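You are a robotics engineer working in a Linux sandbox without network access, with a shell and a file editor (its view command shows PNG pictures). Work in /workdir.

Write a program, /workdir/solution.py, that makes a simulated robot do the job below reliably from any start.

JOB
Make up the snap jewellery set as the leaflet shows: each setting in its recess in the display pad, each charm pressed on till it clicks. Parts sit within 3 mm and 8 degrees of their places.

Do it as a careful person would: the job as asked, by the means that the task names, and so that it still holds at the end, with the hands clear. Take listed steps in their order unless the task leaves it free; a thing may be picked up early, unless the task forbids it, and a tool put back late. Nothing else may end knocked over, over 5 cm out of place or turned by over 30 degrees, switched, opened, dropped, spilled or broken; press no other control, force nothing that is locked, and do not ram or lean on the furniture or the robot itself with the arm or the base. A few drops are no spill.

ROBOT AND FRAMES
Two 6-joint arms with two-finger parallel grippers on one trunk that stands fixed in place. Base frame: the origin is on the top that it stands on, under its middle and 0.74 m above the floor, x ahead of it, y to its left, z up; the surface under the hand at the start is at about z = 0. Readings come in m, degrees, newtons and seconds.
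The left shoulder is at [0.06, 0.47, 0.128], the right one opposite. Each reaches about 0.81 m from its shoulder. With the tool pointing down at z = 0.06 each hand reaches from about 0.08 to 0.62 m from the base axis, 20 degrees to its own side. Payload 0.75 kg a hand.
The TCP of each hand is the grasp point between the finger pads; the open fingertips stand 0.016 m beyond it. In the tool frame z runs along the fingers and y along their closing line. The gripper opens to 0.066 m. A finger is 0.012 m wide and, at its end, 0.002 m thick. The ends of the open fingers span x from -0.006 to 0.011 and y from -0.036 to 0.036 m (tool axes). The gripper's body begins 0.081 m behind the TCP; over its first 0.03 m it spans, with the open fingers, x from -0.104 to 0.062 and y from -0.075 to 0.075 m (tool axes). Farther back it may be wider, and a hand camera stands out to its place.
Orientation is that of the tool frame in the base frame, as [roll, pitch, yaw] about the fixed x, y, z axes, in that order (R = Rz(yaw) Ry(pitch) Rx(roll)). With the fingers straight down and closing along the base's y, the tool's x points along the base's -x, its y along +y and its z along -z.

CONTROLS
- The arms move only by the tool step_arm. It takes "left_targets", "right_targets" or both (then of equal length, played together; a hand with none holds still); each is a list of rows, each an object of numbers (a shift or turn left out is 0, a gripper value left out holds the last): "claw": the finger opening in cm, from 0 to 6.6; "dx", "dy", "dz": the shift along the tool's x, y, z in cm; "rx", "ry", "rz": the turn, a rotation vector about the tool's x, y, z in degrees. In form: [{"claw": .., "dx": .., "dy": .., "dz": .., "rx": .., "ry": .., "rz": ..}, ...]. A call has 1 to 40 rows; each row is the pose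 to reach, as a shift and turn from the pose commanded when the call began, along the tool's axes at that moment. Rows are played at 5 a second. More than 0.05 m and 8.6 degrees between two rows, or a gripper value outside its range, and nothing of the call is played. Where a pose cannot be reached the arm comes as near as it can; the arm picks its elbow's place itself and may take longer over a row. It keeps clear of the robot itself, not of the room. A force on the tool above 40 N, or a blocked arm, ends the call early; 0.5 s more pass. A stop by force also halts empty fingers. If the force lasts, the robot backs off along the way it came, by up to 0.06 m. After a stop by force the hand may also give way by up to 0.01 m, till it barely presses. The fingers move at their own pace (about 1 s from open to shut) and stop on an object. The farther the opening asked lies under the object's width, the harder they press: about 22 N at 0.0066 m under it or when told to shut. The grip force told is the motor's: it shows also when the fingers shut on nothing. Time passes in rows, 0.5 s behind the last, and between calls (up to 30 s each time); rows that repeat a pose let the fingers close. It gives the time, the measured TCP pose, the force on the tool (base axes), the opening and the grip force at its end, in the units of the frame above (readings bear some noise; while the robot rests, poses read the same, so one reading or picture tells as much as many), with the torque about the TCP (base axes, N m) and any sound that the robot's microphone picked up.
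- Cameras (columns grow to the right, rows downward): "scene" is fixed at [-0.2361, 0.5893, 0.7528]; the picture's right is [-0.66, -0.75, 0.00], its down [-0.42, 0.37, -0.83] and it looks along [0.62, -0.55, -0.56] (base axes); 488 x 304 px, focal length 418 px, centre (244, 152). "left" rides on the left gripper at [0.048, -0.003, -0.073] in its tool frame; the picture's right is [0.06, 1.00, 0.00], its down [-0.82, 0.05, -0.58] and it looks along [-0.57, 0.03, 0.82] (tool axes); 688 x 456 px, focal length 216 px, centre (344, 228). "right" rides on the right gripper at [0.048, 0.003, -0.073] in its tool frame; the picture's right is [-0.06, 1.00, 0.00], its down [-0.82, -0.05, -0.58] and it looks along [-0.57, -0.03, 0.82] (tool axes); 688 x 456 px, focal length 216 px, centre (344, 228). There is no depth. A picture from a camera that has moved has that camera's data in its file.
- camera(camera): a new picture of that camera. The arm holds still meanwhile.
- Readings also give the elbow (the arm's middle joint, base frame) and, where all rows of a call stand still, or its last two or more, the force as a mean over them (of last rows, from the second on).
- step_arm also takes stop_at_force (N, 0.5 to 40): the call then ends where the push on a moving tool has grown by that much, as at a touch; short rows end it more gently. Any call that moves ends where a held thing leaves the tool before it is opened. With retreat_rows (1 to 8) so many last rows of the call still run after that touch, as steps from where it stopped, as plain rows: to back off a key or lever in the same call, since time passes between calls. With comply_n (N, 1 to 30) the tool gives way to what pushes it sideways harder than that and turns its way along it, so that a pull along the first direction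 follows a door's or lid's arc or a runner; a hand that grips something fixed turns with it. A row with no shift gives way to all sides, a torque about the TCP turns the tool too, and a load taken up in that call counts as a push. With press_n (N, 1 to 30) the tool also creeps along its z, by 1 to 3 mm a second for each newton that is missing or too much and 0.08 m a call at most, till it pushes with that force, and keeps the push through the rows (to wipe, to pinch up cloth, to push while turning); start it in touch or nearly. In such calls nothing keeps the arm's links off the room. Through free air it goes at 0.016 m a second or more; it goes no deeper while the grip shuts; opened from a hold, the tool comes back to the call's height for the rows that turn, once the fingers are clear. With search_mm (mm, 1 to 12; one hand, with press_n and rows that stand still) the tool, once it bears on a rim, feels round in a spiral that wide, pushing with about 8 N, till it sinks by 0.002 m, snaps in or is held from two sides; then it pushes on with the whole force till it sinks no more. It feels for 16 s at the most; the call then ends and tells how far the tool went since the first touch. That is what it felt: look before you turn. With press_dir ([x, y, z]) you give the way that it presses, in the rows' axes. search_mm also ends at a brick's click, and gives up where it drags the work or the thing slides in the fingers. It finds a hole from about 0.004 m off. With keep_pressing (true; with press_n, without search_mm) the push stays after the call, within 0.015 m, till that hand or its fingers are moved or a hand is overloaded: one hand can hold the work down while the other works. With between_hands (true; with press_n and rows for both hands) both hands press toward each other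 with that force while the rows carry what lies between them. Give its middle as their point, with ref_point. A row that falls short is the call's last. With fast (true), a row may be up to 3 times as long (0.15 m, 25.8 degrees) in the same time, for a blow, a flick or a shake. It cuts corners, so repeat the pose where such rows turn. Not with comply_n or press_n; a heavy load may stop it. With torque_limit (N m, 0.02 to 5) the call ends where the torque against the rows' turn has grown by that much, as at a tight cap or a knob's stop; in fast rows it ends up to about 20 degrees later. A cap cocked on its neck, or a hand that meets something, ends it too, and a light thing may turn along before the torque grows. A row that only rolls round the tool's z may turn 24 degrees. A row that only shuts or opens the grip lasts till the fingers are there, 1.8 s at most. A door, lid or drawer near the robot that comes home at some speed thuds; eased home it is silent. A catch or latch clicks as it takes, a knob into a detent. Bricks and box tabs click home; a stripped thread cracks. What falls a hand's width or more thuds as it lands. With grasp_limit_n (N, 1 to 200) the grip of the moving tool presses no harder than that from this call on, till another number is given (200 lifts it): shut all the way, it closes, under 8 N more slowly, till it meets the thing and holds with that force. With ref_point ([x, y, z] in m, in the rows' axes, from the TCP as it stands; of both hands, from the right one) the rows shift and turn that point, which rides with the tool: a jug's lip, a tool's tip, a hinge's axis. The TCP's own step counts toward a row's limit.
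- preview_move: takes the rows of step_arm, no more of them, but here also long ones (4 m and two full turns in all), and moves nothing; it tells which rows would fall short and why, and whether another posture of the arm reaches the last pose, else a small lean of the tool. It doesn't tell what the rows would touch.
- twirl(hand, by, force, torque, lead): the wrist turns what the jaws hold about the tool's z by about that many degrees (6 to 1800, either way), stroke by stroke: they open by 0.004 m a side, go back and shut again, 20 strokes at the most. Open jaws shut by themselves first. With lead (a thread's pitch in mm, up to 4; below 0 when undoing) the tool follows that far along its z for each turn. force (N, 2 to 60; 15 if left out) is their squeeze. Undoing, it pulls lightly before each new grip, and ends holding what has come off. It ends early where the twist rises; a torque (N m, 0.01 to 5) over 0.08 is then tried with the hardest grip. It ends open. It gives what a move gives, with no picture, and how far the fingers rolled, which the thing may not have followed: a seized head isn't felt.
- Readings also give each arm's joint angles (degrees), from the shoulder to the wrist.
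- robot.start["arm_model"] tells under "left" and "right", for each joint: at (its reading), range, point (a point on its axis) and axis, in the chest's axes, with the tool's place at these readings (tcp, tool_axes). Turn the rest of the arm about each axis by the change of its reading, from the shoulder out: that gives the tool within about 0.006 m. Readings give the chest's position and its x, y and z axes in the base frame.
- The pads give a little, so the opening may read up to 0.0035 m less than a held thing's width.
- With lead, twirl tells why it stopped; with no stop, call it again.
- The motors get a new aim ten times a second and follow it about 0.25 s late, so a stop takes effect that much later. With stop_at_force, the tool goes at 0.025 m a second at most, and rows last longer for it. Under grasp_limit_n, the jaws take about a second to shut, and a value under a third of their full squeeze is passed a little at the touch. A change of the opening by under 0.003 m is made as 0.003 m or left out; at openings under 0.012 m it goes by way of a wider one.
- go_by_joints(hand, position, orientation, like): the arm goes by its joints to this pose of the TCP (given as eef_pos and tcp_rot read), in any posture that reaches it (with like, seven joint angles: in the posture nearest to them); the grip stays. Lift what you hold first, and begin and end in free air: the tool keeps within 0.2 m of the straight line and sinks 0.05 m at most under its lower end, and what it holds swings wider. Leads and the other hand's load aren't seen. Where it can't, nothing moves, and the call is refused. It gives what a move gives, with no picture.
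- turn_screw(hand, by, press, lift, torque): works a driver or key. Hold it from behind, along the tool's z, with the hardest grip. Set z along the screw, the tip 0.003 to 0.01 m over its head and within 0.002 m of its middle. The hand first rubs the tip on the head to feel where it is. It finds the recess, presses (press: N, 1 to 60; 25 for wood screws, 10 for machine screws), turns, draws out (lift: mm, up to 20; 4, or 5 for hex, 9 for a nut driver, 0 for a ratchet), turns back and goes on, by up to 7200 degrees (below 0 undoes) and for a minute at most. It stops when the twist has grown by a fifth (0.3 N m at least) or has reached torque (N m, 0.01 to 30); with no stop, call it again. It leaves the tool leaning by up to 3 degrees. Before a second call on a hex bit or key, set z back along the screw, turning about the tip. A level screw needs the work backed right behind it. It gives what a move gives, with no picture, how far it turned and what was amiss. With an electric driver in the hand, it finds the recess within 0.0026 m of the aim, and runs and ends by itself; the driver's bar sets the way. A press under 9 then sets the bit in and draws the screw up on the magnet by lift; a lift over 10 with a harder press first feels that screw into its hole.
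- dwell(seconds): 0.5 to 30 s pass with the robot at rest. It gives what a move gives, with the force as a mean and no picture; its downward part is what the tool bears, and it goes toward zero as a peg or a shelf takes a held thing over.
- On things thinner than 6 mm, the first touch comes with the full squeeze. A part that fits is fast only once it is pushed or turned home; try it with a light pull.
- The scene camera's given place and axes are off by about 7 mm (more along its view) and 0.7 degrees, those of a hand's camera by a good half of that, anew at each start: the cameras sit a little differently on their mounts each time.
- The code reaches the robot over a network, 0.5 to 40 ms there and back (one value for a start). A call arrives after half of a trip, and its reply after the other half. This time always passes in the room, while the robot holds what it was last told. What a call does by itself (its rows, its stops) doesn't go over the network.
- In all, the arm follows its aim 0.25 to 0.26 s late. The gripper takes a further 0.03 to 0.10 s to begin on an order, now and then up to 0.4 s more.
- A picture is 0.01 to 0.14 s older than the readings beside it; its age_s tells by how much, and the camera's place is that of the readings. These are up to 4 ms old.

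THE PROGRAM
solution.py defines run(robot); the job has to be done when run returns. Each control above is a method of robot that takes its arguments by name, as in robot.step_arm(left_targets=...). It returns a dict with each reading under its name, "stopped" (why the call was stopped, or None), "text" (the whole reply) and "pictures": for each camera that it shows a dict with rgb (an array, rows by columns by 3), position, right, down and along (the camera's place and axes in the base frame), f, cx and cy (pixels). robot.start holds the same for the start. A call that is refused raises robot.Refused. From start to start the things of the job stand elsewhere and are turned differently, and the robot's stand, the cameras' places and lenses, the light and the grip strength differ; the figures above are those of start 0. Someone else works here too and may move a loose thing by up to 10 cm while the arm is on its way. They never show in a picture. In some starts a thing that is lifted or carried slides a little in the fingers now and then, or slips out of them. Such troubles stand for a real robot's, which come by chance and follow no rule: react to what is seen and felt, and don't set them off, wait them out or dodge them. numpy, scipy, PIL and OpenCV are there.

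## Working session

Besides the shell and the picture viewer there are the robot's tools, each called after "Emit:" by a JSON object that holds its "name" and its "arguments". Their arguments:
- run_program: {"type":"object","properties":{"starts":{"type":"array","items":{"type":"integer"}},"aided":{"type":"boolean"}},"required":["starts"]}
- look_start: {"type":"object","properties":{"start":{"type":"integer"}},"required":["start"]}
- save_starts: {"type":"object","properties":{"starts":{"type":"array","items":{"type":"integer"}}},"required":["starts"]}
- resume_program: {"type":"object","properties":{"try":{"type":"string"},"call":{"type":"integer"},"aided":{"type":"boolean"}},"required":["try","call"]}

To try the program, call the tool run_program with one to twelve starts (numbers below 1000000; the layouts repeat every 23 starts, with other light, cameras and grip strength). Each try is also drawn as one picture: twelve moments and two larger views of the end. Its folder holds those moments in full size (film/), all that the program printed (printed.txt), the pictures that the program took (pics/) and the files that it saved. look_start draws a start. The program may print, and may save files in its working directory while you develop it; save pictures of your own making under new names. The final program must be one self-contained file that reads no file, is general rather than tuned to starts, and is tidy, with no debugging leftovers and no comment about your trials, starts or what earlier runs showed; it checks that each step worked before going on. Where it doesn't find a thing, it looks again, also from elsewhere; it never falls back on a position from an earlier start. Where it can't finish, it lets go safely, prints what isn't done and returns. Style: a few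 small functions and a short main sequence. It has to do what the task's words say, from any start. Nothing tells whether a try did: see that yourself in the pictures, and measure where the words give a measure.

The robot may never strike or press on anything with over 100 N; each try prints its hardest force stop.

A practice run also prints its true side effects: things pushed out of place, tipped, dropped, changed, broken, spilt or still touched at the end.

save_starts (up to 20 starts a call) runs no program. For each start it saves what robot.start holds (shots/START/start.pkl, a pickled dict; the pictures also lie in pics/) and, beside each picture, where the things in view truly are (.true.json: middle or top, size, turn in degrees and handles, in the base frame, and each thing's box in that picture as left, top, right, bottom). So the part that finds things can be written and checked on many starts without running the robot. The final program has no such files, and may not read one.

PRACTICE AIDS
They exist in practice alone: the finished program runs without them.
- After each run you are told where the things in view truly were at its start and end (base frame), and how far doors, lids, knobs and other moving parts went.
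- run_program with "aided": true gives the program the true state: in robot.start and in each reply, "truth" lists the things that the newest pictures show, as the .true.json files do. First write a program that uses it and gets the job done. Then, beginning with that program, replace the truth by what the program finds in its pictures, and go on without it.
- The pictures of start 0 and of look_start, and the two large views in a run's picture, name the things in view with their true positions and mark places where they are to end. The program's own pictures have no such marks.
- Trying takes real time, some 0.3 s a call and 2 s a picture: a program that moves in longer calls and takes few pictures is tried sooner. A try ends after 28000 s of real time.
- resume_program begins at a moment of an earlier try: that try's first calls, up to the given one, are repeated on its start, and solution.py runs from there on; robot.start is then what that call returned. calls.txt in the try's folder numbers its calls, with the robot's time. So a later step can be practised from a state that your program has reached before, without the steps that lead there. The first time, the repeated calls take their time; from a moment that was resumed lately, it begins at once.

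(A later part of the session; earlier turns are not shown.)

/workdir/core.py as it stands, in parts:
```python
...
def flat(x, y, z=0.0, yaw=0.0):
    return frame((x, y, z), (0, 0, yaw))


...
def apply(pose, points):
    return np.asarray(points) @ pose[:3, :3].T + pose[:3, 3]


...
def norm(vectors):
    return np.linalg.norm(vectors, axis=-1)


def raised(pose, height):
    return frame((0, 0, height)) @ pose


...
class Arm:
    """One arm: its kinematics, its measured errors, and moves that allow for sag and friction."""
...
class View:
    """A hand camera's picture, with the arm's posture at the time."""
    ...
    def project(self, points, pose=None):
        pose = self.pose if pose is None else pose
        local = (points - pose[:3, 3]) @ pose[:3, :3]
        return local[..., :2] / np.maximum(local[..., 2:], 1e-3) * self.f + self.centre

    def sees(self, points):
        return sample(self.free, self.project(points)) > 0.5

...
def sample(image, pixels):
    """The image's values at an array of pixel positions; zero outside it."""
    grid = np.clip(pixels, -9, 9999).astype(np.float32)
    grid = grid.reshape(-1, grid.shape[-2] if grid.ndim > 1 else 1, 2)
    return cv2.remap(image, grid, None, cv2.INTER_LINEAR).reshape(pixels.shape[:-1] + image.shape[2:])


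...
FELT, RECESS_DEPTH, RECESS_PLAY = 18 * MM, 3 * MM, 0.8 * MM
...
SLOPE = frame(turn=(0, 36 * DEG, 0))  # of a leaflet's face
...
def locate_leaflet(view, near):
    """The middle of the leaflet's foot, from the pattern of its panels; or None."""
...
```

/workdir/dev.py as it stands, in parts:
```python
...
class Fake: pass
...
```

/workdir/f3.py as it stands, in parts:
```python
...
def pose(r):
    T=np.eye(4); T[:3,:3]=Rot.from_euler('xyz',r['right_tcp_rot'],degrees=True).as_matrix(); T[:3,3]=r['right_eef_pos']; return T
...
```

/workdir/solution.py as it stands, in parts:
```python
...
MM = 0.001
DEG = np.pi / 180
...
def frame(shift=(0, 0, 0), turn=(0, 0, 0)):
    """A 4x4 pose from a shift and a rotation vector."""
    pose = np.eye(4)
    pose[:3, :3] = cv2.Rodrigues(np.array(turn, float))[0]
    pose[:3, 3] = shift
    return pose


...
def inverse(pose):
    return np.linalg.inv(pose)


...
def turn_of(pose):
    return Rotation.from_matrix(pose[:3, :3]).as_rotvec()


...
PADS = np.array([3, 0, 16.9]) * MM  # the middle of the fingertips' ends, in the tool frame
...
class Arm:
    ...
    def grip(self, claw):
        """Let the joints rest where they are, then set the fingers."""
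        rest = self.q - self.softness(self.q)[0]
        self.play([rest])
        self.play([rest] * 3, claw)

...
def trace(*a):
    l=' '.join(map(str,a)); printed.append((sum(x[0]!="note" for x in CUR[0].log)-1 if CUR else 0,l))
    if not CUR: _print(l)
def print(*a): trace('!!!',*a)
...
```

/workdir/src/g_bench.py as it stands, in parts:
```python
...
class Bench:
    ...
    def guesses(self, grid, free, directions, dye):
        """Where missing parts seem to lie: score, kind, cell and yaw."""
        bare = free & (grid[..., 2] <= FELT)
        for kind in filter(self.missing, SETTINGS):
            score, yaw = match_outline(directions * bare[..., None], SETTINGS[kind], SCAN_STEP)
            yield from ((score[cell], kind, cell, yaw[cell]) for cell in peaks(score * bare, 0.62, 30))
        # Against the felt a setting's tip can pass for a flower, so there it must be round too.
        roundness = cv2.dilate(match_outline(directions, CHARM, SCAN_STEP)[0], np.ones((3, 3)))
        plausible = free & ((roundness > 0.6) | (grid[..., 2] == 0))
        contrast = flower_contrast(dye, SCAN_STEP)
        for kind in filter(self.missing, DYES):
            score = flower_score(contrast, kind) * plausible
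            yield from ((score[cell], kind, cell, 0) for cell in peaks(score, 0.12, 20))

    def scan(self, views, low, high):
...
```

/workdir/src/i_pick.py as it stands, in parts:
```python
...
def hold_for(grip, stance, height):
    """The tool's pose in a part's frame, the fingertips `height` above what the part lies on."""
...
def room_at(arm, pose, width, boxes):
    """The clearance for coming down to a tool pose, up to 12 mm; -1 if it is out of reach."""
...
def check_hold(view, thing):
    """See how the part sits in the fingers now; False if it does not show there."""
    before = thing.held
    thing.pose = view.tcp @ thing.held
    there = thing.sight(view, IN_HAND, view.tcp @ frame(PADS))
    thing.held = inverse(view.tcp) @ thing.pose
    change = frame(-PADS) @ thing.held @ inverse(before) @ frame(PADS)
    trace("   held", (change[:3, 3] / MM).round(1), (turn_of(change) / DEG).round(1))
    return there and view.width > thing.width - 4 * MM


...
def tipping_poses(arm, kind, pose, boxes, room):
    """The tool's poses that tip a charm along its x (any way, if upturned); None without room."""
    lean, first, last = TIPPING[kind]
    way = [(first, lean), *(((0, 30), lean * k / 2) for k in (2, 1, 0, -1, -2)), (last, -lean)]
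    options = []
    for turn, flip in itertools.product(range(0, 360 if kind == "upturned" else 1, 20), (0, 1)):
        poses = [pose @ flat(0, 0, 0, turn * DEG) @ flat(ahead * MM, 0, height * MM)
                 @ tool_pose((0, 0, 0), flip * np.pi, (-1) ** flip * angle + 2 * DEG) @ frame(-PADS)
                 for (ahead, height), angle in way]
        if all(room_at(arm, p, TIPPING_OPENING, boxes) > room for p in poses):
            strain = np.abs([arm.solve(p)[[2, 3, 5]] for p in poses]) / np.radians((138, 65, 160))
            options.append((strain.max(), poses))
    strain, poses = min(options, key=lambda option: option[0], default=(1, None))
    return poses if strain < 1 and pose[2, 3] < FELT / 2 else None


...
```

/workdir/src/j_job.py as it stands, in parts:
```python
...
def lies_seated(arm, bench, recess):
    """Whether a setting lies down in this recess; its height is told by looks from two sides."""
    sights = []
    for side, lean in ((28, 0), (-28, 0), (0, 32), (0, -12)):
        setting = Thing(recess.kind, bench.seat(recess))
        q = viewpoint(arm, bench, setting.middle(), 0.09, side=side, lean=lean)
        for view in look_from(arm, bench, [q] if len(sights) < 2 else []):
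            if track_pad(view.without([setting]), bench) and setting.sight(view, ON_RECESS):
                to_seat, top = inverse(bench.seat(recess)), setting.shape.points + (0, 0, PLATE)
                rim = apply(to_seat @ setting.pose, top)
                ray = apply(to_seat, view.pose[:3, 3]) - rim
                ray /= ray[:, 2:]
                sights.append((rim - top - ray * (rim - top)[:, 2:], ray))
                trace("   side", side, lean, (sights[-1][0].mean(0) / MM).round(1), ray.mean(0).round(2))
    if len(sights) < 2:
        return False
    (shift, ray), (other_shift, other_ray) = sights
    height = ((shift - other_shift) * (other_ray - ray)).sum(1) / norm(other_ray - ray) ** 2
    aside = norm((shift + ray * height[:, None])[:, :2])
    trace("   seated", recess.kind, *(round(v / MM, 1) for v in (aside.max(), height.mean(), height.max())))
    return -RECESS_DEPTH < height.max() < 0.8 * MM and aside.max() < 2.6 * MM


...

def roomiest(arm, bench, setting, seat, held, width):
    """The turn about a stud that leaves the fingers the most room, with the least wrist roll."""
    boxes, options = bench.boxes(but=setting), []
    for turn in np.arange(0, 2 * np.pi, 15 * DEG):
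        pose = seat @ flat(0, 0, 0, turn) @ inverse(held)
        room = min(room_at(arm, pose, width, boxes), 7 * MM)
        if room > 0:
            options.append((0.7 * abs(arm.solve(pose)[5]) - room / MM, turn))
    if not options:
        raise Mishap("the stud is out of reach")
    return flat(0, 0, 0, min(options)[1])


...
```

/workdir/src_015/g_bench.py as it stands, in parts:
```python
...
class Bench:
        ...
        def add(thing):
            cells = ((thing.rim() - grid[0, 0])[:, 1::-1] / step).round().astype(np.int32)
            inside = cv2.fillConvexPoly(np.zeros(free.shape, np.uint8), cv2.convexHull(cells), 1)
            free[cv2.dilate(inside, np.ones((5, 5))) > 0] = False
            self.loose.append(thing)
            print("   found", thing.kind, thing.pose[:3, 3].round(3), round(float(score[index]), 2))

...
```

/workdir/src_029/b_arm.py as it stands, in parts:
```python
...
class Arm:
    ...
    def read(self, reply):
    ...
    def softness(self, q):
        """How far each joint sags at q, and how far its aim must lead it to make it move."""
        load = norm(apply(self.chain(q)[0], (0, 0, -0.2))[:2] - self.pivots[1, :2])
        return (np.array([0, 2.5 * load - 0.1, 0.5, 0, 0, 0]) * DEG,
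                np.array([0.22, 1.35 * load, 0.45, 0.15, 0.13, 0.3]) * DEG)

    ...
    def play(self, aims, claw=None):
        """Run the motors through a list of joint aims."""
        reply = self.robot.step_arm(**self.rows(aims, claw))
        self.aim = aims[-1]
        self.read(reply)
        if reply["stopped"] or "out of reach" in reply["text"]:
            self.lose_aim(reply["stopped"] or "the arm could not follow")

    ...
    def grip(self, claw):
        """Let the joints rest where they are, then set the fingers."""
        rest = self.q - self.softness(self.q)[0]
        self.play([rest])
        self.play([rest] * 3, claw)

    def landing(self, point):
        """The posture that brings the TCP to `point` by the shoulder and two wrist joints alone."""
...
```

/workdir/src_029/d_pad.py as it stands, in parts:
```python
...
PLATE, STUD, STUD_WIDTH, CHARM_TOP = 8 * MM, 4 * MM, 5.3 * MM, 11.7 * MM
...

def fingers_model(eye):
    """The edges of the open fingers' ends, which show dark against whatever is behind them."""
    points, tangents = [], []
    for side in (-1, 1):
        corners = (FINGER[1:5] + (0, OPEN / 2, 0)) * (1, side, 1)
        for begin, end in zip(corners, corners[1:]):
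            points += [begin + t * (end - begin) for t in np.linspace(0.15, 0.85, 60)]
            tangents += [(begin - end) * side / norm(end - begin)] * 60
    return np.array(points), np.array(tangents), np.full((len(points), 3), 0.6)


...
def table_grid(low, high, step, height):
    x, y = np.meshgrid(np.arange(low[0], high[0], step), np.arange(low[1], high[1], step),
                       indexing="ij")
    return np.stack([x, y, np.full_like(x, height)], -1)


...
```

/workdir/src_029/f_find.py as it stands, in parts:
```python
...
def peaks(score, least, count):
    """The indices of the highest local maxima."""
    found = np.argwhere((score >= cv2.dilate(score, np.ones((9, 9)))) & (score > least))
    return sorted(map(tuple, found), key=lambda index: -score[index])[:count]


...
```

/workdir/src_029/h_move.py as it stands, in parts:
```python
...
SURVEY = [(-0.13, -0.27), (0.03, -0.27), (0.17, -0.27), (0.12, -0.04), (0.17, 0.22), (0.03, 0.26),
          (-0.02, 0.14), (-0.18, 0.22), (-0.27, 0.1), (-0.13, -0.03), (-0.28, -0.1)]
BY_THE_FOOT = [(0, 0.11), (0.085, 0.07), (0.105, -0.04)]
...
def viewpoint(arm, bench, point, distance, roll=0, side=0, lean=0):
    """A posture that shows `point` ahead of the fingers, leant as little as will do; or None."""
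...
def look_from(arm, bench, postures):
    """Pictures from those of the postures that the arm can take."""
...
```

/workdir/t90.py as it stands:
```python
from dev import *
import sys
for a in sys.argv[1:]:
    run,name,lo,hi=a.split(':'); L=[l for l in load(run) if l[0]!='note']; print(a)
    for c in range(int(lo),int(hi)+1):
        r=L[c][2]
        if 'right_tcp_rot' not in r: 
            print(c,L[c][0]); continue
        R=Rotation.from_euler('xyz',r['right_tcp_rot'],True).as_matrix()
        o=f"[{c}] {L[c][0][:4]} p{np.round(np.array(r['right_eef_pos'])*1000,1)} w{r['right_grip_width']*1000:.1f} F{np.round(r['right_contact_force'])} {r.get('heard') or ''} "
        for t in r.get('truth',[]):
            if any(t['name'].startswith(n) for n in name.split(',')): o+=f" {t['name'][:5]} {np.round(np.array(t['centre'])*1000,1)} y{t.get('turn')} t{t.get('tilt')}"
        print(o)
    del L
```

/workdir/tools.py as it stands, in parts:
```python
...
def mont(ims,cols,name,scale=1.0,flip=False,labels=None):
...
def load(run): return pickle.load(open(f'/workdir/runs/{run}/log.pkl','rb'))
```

```bash
cd /workdir; for d in runs/031_*; do echo -n "${d##*start}: "; awk '/ side /{s=s" "$3"/"$4} /seated [a-z]/{v=$4","$5","$6} /TRUTH/{printf "%s%s[%s] z%s t%s", substr($3,1,2), s==" 28/0 -28/0"?"":"("s")", v, $5*1000, $6; printf($4=="False"?" NO | ":" | "); s="";v=""}' $d/detail.txt; echo; done; timeout 300 python t90.py 031_start16:heart:150:159 031_start34:heart:193:201 | sed 's/yNone //g;s/  */ /g;s/\[ /[/g;s/ step//' | cut -c1-150
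```

```text
16: sl[1.7,-1.2,-1.1] z21 t0 | pe[0.7,0.2,1.2] z22 t2 NO | pe[0.6,-0.0,1.0] z22 t2 NO | pe[0.4,-0.7,-0.5] z21 t0 | he[0.7,-0.6,-0.4] z21 t0 | ea[2.2,1.0,2.4] z23 t5 NO | ea[2.0,1.0,2.5] z23 t5 NO | ea[0.9,-0.8,-0.8] z21 t0 | ea[0.7,-1.1,-1.0] z21 t0 | 
17: sl[3.8,0.9,2.7] z23 t2 NO | sl[3.8,0.9,2.8] z23 t2 NO | sl[1.0,-0.8,-0.5] z21 t0 | pe[2.1,1.1,3.3] z23 t8 NO | pe[2.1,1.0,3.4] z23 t8 NO | pe[1.1,-0.5,-0.3] z21 t0 | he[1.1,-0.7,-0.6] z21 t0 | ea[0.5,-0.5,-0.2] z21 t0 | ea[0.8,-0.8,-0.6] z21 t0 | 
34: sl[2.5,1.3,3.5] z23 t6 NO | sl[2.4,1.4,3.7] z23 t6 NO | sl[0.8,-1.0,-0.7] z21 t0 | pe[2.1,1.1,2.9] z23 t6 NO | pe[2.0,1.0,3.0] z23 t6 NO | pe[0.7,-0.7,-0.5] z21 t0 | he[1.0,-0.6,-0.4] z21 t0 | ea[0.7,-0.9,-0.7] z21 t0 | ea[2.3,0.9,2.6] z23 t8 NO | ea[2.3,0.9,2.6] z23 t8 NO | ea[0.4,-1.0,-0.8] z21 t0 | 
36: sl[3.0,1.8,4.2] z24 t10 NO | sl[2.9,1.7,4.1] z24 t10 NO | sl[0.8,-1.2,-0.9] z21 t0 | pe[1.1,-0.6,-0.3] z21 t0 | he[0.6,-0.5,-0.2] z21 t0 | ea[4.2,1.5,3.1] z23 t6 NO | ea[4.2,1.5,3.0] z23 t6 NO | ea[0.6,-0.8,-0.6] z21 t0 | ea[0.8,0.4,1.3] z22 t3 NO | ea[0.8,0.4,1.2] z22 t3 NO | ea[0.7,-0.8,-0.5] z21 t0 | 
38: sl[1.7,0.3,1.4] z22 t1 NO | sl[1.8,0.5,1.6] z22 t1 NO | sl[0.9,-0.8,-0.5] z21 t0 | pe[1.1,-0.5,-0.4] z21 t0 | he[3.4,1.2,3.3] z23 t4 NO | he[3.3,1.3,3.5] z23 t4 NO | he[0.9,-0.9,-0.7] z21 t0 | ea[3.4,1.2,2.7] z23 t8 NO | ea[3.2,1.3,2.8] z23 t8 NO | ea[0.8,-0.7,-0.6] z21 t0 | ea[3.5,1.4,3.0] z23 t6 NO | ea[3.6,1.3,3.0] z23 t6 NO | ea[0.5,-0.9,-0.6] z21 t0 | 
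4: sl[2.3,1.1,2.8] z23 t7 NO | sl[2.3,1.0,2.5] z23 t7 NO | sl[1.5,-1.3,-1.1] z21 t0 | pe[0.6,-0.9,-0.7] z21 t0 | he[1.0,-0.6,-0.4] z21 t0 | ea[1.4,0.0,1.3] z22 t4 NO | ea[1.5,-0.0,1.1] z22 t4 NO | ea[0.5,-1.1,-1.0] z21 t0 | ea[1.1,-0.9,-0.6] z21 t0 | 
41: sl[1.7,-1.3,-1.0] z21 t0 | pe[1.0,0.4,1.7] z22 t4 NO | pe[1.0,0.5,1.9] z22 t4 NO | pe[0.7,-0.8,-0.6] z21 t0 | he[2.4,1.4,3.0] z23 t4 NO | he[2.4,1.3,3.3] z23 t4 NO | he[1.2,-0.6,-0.4] z21 t0 | ea[0.9,-1.0,-0.8] z21 t0 | ea[1.1,-1.0,-0.9] z21 t0 | 
47: sl[3.7,2.0,3.7] z23 t7 NO | sl[3.6,1.8,3.8] z23 t7 NO | sl[0.9,-0.8,-0.7] z21 t0 | pe[0.8,-0.7,-0.5] z21 t0 | he[0.7,-0.9,-0.7] z21 t0 | ea[1.1,0.1,1.3] z22 t3 NO | ea[0.9,0.0,1.2] z22 t3 NO | ea[0.7,-0.7,-0.5] z21 t0 | ea[0.6,-0.2,0.6] z22 t4 | 
031_start16:heart:150:159
[150] p[413.9 11.8 23.3] w66.0 F[-2. -5. 0.] heart [417. 7. 6.] t0
[151] p[415.4 13.8 34.9] w66.0 F[4. 6. -0.] heart [417. 7. 6.] t0
[152] p[414.3 13.2 28.4] w66.0 F[-2. -2. 0.] heart [417. 7. 6.] t0
[153] p[414.7 12.5 32.2] w66.0 F[2. 2. -2.] heart [417. 7. 6.] t0
[154] p[413.3 11.4 25.5] w66.0 F[-1. -2. 0.] heart [417. 7. 6.] t0
[155] p[414.4 12.8 33.4] w66.0 F[3. 4. -1.] heart [417. 7. 6.] t0
[156] p[413.4 11.4 27.2] w66.0 F[-2. -2. 1.] heart [417. 7. 6.] t0
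[157] p[413.2 12. 28.8] w66.0 F[-0. 0. -0.] heart [417. 7. 6.] t0
[158] p[414.2 12.7 31. ] w0.0 F[0. 1. 0.] heart [412. 21. 6.] t0
[159] p[414.1 12. 33.9] w0.0 F[-3. -4. -0.] heart [412. 21. 6.] t0
031_start34:heart:193:201
[193] p[322.6 -69.7 83.4] w65.8 F[-2. -4. -1.] heart [314. -72. 6.] t0
194 camera
[195] p[325.2 -67.1 36.9] w65.8 F[1. 0. 0.] heart [385. -70. 6.] t0
[196] p[324. -69.5 22.7] w65.8 F[-1. -1. 1.] heart [385. -70. 6.] t0
[197] p[324.7 -69. 27.3] w65.8 F[1. 2. -1.] heart [385. -70. 6.] t0
[198] p[324.8 -69.7 21.8] w65.8 F[0. 0. 1.] heart [385. -70. 6.] t0
[199] p[324.5 -69.8 21.7] w65.8 F[0. -1. -1.] heart [385. -70. 6.] t0
[200] p[324.7 -69.9 21.8] w0.0 F[0. -0. -0.] heart [385. -70. 6.] t0
[201] p[324.7 -69.9 21.8] w0.0 F[-0. 0. 0.] heart [385. -70. 6.] t0
```

```bash
cd /workdir && python - <<'EOF'
p='src/j_job.py'; s=open(p).read()
s=s.replace("height.max() < 0.8 * MM and","height.max() < 0.5 * MM and")
open(p,'w').write(s)
p='src/b_arm.py'; s=open(p).read()
s=s.replace('''        rest = self.q - self.softness(self.q)[0]
        self.play([rest])
''','''        rest = self.q - self.softness(self.q)[0]
        if claw < self.width:  # only half way, or a shoulder with little friction would rise
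            rest = (rest + self.aim) / 2
        self.play([rest])
''')
open(p,'w').write(s)
EOF
./build.sh final; wc -l solution.py; awk 'length>100{print FILENAME": "FNR": "length": "$0}' solution.py; python -m pyflakes solution.py 2>&1 | head; python - <<'EOF'
import ast,re
src=open('/workdir/solution.py').read(); t=ast.parse(src)
names=[]
for n in ast.walk(t):
    if isinstance(n,ast.FunctionDef):
        names.append(n.name)
        st={x.id for x in ast.walk(n) if isinstance(x,ast.Name) and isinstance(x.ctx,ast.Store)}|{a.arg for a in n.args.args}
        ld={x.id for x in ast.walk(n) if isinstance(x,ast.Name) and isinstance(x.ctx,ast.Load)}
        if st-ld-{'_','self'}: print('unused in',n.name,st-ld)
        if n.end_lineno-n.lineno>26: print('long',n.name,n.end_lineno-n.lineno+1)
for n in t.body:
    if isinstance(n,ast.Assign): names+=[x.id for x in ast.walk(n) if isinstance(x,ast.Name) and isinstance(x.ctx,ast.Store)]
for n in set(names):
    if len(re.findall(r'\b'+n+r'\b',src))<2: print('unused',n)
EOF
```

```text
1704 solution.py
solution.py: 391: 102:         shift = offsets[best] + 0.25 * (before - after) / np.minimum(before + after - 2 * peak, -1e-6)
solution.py: 405: 102:     return cv2.remap(image, grid, None, cv2.INTER_LINEAR).reshape(pixels.shape[:-1] + image.shape[2:])
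solution.py: 758: 105:         fits += [(score[index], kind, flat(*grid[index], yaw[index])) for index in peaks(score, 0.58, 1)]
solution.py: 821: 102:         spots, fits = table_grid(-np.array(reach), np.add(reach, 1e-6), step, 0).reshape(-1, 1, 3), []
solution.py: 965: 103:             yield from ((score[cell], kind, cell, yaw[cell]) for cell in peaks(score * bare, 0.62, 30))
solution.py: 983: 102:         for score, kind, cell, yaw in sorted(self.guesses(grid, free, directions, dye), reverse=True):
solution.py: 1122: 104:     points = [apply(origin, (x, y, 0)) for origin, spots in ((bench.floor, SURVEY), (foot, BY_THE_FOOT))
solution.py: 1125: 103:         views += look_from(arm, bench, [viewpoint(arm, bench, p, 0.22, turn, lean=-8) for p in points])
solution.py: 1146: 101: Plan = namedtuple("Plan", "arm hold width direct")  # `direct`: fit to work with, not just to move it
solution.py: 1148: 102: STANCES = [(flip, lean) for lean in (0, 7, -7, 14, -14, 22, -22, 30, -30, 38, -38) for flip in (0, 1)]
solution.py: 1269: 110:     return any(room_at(right, pose @ hold_for(grip, stance, height), grip[3] * MM + thing.spare, boxes) > room
solution.py: 1405: 102:     """An upturned setting turned up about its point, in the frame in which it lies at 180 degrees."""
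solution.py: 1408: 103:     return flat(point[0], 0, height, np.pi) @ frame(turn=(0, angle, 0)) @ frame(-point - (0, 0, PLATE))
solution.py: 1576: 102:     stud = stud @ roomiest(arm, bench, setting, setting.pose @ stud, charm.held, charm.width + 8 * MM)
solution.py: 1651: 101:         for view in look_from(right, guess, [viewpoint(right, guess, guess.pad[:3, 3], 0.26, roll)]):
python3.13: No module named pyflakes
unused in fingers_model {'eye'}
long locate_setting 37
unused in check_hold {'change'}
long examine 28
unused run
```

```bash
cd /workdir && cat > t92.py <<'EOF'
from dev import *
import sys
ims=[];lab=[]
for run in sys.argv[1:]:
    L=load(run); r=Fake(); r.start=L[0][2]; err,pad=[l[2] for l in L if l[1]=='calib'][0]; V=[]
    for i,(n,k,x) in enumerate(L[:150]):
        if n=='camera' and k['camera']=='right':
            A=Arm(r,'right'); A.q,A.width,_=L[i+1][2]; A.errors=err; V.append(View(A,x['pictures']['right']))
    foot=None
    for v in V[:3]:
        foot=foot if foot is not None else locate_leaflet(v,raised(pad,-FELT)@flat(0.16,0))
    y,h=np.meshgrid(np.arange(210,-210,-0.7),np.arange(270,0,-0.7))
    P=apply(foot@SLOPE,np.stack([0*y,y,h],-1)*MM)
    best=np.zeros(y.shape); im=np.zeros(y.shape+(3,),np.uint8)
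    for v in V:
        d=v.pose[:3,3]-P; w=v.sees(P)*np.abs(d@(foot@SLOPE)[:3,0])/norm(d)**3*(((P-v.pose[:3,3])@v.pose[:3,2])>0.02)
        m=w>best; im[m]=sample(v.rgb,v.project(P))[m]; best=np.maximum(best,w)
    ims.append(im); lab.append(run); del L,V
mont(ims,3,'a',0.85,labels=lab)
EOF
timeout 500 python t92.py 029_start1 029_start8 029_start19 031_start34 031_start38 031_start47 030_start59 030_start45 030_start32
```

```text
(no output)
```

View /workdir/v/a.png

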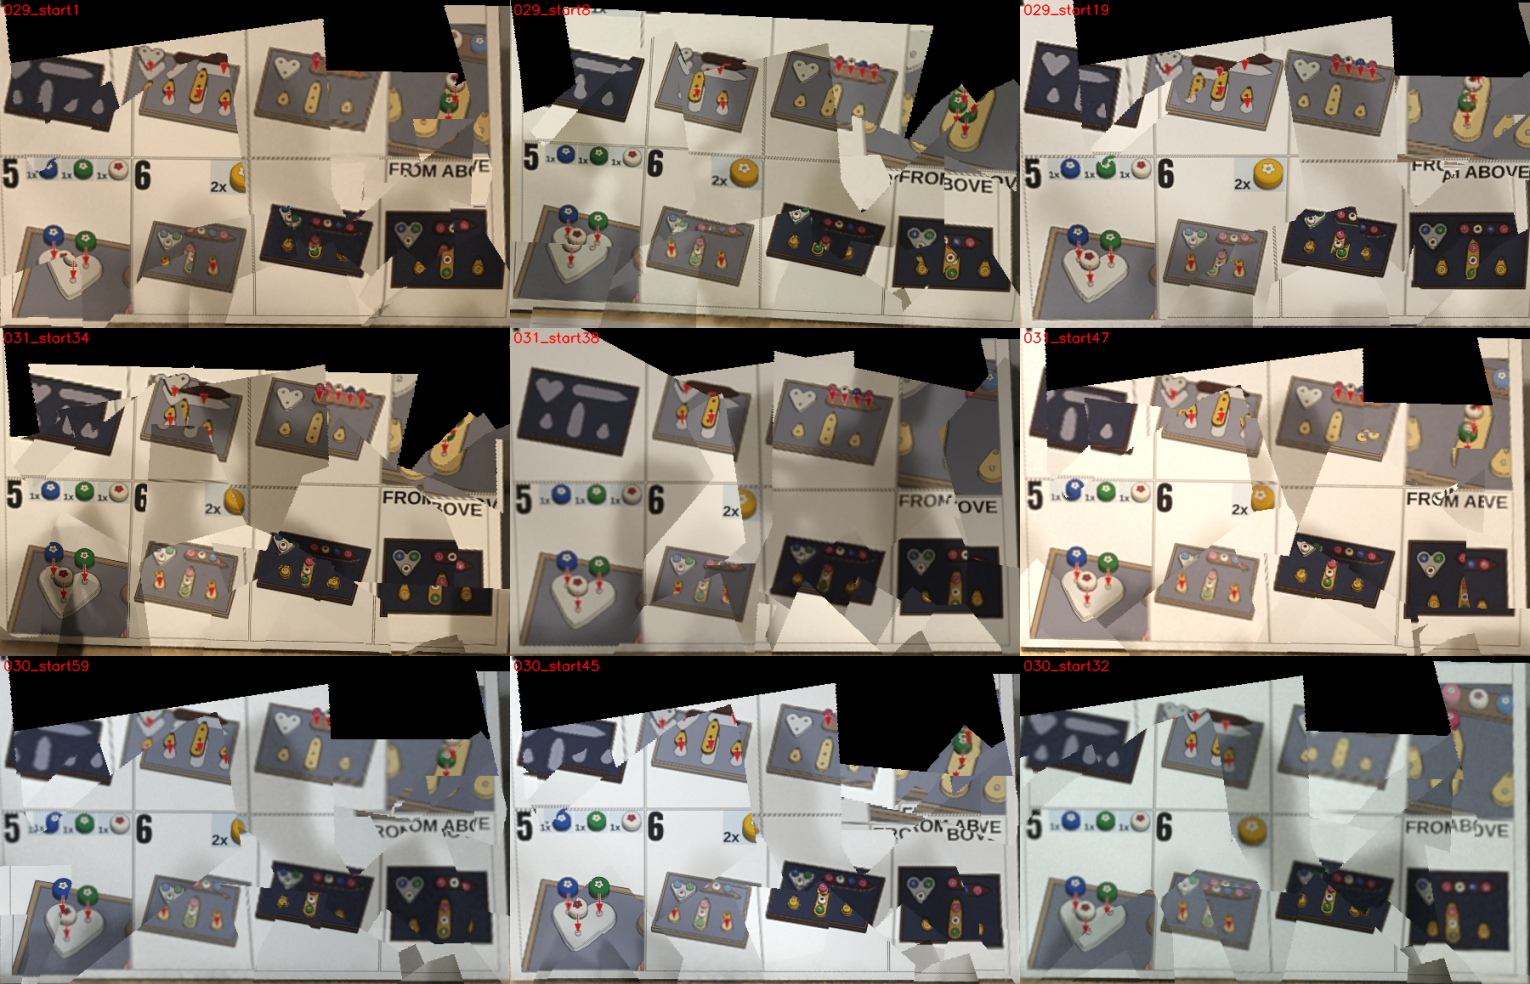

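```bash
cd /workdir && cat > fix1.py <<'EOF'
def sub(p,a,b):
    p='src/'+p; s=open(p).read(); assert s.count(a)==1,(p,a,s.count(a)); open(p,'w').write(s.replace(a,b))
sub('c_view.py','''        shift = offsets[best] + 0.25 * (before - after) / np.minimum(before + after - 2 * peak, -1e-6)
''','''        bend = np.minimum(before + after - 2 * peak, -1e-6)
        shift = offsets[best] + 0.25 * (before - after) / bend
''')
sub('c_view.py','''    return cv2.remap(image, grid, None, cv2.INTER_LINEAR).reshape(pixels.shape[:-1] + image.shape[2:])
''','''    values = cv2.remap(image, grid, None, cv2.INTER_LINEAR)
    return values.reshape(pixels.shape[:-1] + image.shape[2:])
''')
sub('f_find.py','''        fits += [(score[index], kind, flat(*grid[index], yaw[index])) for index in peaks(score, 0.58, 1)]
''','''        fits += [(score[at], kind, flat(*grid[at], yaw[at])) for at in peaks(score, 0.58, 1)]
''')
sub('f_find.py','''        spots, fits = table_grid(-np.array(reach), np.add(reach, 1e-6), step, 0).reshape(-1, 1, 3), []
''','''        spots = table_grid(-np.array(reach), np.add(reach, 1e-6), step, 0).reshape(-1, 1, 3)
        fits = []
''')
sub('g_bench.py','''            yield from ((score[cell], kind, cell, yaw[cell]) for cell in peaks(score * bare, 0.62, 30))
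''','''            for cell in peaks(score * bare, 0.62, 30):
                yield score[cell], kind, cell, yaw[cell]
''')
sub('g_bench.py','''            yield from ((score[cell], kind, cell, 0) for cell in peaks(score, 0.12, 20))
''','''            for cell in peaks(score, 0.12, 20):
                yield score[cell], kind, cell, 0
''')
sub('g_bench.py','''        for score, kind, cell, yaw in sorted(self.guesses(grid, free, directions, dye), reverse=True):
''','''        guesses = sorted(self.guesses(grid, free, directions, dye), reverse=True)
        for score, kind, cell, yaw in guesses:
''')
sub('h_move.py','''    points = [apply(origin, (x, y, 0)) for origin, spots in ((bench.floor, SURVEY), (foot, BY_THE_FOOT))
              for x, y in spots]
''','''    points = [apply(bench.floor, (x, y, 0)) for x, y in SURVEY]
    points += [apply(foot, (x, y, 0)) for x, y in BY_THE_FOOT]
''')
sub('h_move.py','''        views += look_from(arm, bench, [viewpoint(arm, bench, p, 0.22, turn, lean=-8) for p in points])
''','''        postures = [viewpoint(arm, bench, point, 0.22, turn, lean=-8) for point in points]
        views += look_from(arm, bench, postures)
''')
sub('i_pick.py','''Plan = namedtuple("Plan", "arm hold width direct")  # `direct`: fit to work with, not just to move it
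''','''Plan = namedtuple("Plan", "arm hold width direct")  # `direct`: fit to work with, not only to move
''')
sub('i_pick.py','''STANCES = [(flip, lean) for lean in (0, 7, -7, 14, -14, 22, -22, 30, -30, 38, -38) for flip in (0, 1)]
''','''LEANS = (0, 7, -7, 14, -14, 22, -22, 30, -30, 38, -38)
STANCES = [(flip, lean) for lean in LEANS for flip in (0, 1)]
''')
sub('i_pick.py','''    return any(room_at(right, pose @ hold_for(grip, stance, height), grip[3] * MM + thing.spare, boxes) > room
               for stance in stances[:2])
''','''    tools = [pose @ hold_for(grip, stance, height) for stance in stances[:2]]
    return any(room_at(right, tool, grip[3] * MM + thing.spare, boxes) > room for tool in tools)
''')
sub('i_pick.py','''    """An upturned setting turned up about its point, in the frame in which it lies at 180 degrees."""
''','''    """The pose of an upturned setting that is turned over its point; at 180 degrees it lies."""
''')
sub('i_pick.py','''    return flat(point[0], 0, height, np.pi) @ frame(turn=(0, angle, 0)) @ frame(-point - (0, 0, PLATE))
''','''    hinge = flat(point[0], 0, height, np.pi)
    return hinge @ frame(turn=(0, angle, 0)) @ frame(-point - (0, 0, PLATE))
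''')
sub('i_pick.py','''    before = thing.held
''','''    trace_before = thing.held
''')
sub('i_pick.py','''    change = frame(-PADS) @ thing.held @ inverse(before) @ frame(PADS)
    trace("   held", (change[:3, 3] / MM).round(1), (turn_of(change) / DEG).round(1))
''','''    trace_change = frame(-PADS) @ thing.held @ inverse(trace_before) @ frame(PADS)
    trace("   held", (trace_change[:3, 3] / MM).round(1), (turn_of(trace_change) / DEG).round(1))
''')
sub('j_job.py','''    stud = stud @ roomiest(arm, bench, setting, setting.pose @ stud, charm.held, charm.width + 8 * MM)
''','''    stud = stud @ roomiest(arm, bench, setting, stud)
''')
sub('j_job.py','''def roomiest(arm, bench, setting, seat, held, width):
    """The turn about a stud that leaves the fingers the most room, with the least wrist roll."""
    boxes, options = bench.boxes(but=setting), []
    for turn in np.arange(0, 2 * np.pi, 15 * DEG):
        pose = seat @ flat(0, 0, 0, turn) @ inverse(held)
        room = min(room_at(arm, pose, width, boxes), 7 * MM)
''','''def roomiest(arm, bench, setting, stud):
    """The turn about a stud that leaves the fingers the most room, with the least wrist roll."""
    charm, boxes, options = arm.load, bench.boxes(but=setting), []
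    for turn in np.arange(0, 2 * np.pi, 15 * DEG):
        pose = setting.pose @ stud @ flat(0, 0, 0, turn) @ inverse(charm.held)
        room = min(room_at(arm, pose, charm.width + 8 * MM, boxes), 7 * MM)
''')
sub('j_job.py','''        for view in look_from(right, guess, [viewpoint(right, guess, guess.pad[:3, 3], 0.26, roll)]):
''','''        q = viewpoint(right, guess, guess.pad[:3, 3], 0.26, roll)
        for view in look_from(right, guess, [q]):
''')
sub('d_pad.py','def fingers_model(eye):','def fingers_model(_eye):')
sub('i_pick.py','''    return poses if strain < 1 and pose[2, 3] < FELT / 2 else None''','''    return poses if strain < 1 and pose[2, 3] < FELT / 2 else None''')
EOF
python fix1.py && ./build.sh final && awk 'length>100{print FNR": "length": "$0}' solution.py; grep -n "trace\|landing_miss" solution.py; sed -n '/^def lies_seated/,/^def roomiest/p' solution.py; ./build.sh
```

```text
def lies_seated(arm, bench, recess):
    """Whether a setting lies down in this recess; its height is told by looks from two sides."""
    sights = []
    for side, lean in ((28, 0), (-28, 0), (0, 32), (0, -12)):
        setting = Thing(recess.kind, bench.seat(recess))
        q = viewpoint(arm, bench, setting.middle(), 0.09, side=side, lean=lean)
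        for view in look_from(arm, bench, [q] if len(sights) < 2 else []):
            if track_pad(view.without([setting]), bench) and setting.sight(view, ON_RECESS):
                to_seat, top = inverse(bench.seat(recess)), setting.shape.points + (0, 0, PLATE)
                rim = apply(to_seat @ setting.pose, top)
                ray = apply(to_seat, view.pose[:3, 3]) - rim
                ray /= ray[:, 2:]
                sights.append((rim - top - ray * (rim - top)[:, 2:], ray))
    if len(sights) < 2:
        return False
    (shift, ray), (other_shift, other_ray) = sights
    height = ((shift - other_shift) * (other_ray - ray)).sum(1) / norm(other_ray - ray) ** 2
    aside = norm((shift + ray * height[:, None])[:, :2])
    return -RECESS_DEPTH < height.max() < 0.5 * MM and aside.max() < 2.6 * MM


def seat_setting(arm, bench, recess):
    """Lay the held setting into its recess, feeling round till it sinks."""
    setting = arm.load
    take_aim(arm, bench, bench.seat(recess))
    goal = bench.seat(recess) @ inverse(setting.held)
    span = norm(apply(setting.held, setting.shape.points)[:, :2]).max()
    arm.line_up(raised(goal, RECESS_DEPTH), 6 * MM, 0.4 * MM, span)
    arm.lower(goal[:3, 3], push=1.5 * MM)
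    for radius in (2.5, 4, 5.5):
        arm.wiggle(radius * MM)
        if arm.tcp()[2, 3] < goal[2, 3] + 1.1 * MM:
            break
        if arm.push < 4:
            arm.press(2 * MM)
    let_go(arm, bench, bench.seat(recess))
    if not lies_seated(arm, bench, recess):
        raise Mishap("it does not show seated")


def place_setting(arms, bench, recess):
    """Get a setting into its recess, unless one turns out to lie in it already; returns it."""
    for setting in bench.loose:
        there = norm((setting.pose - bench.seat(recess))[:2, 3]) < 5 * MM
        if there and setting.kind == recess.kind and lies_seated(arms[0], bench, recess):
            break
    else:
        setting = fetch(arms, bench, recess.kind, bench.pad @ recess.place)
        seat_setting(arms[0], bench, recess)
    setting.pose = bench.seat(recess)
    return setting


def roomiest(arm, bench, setting, stud):
```

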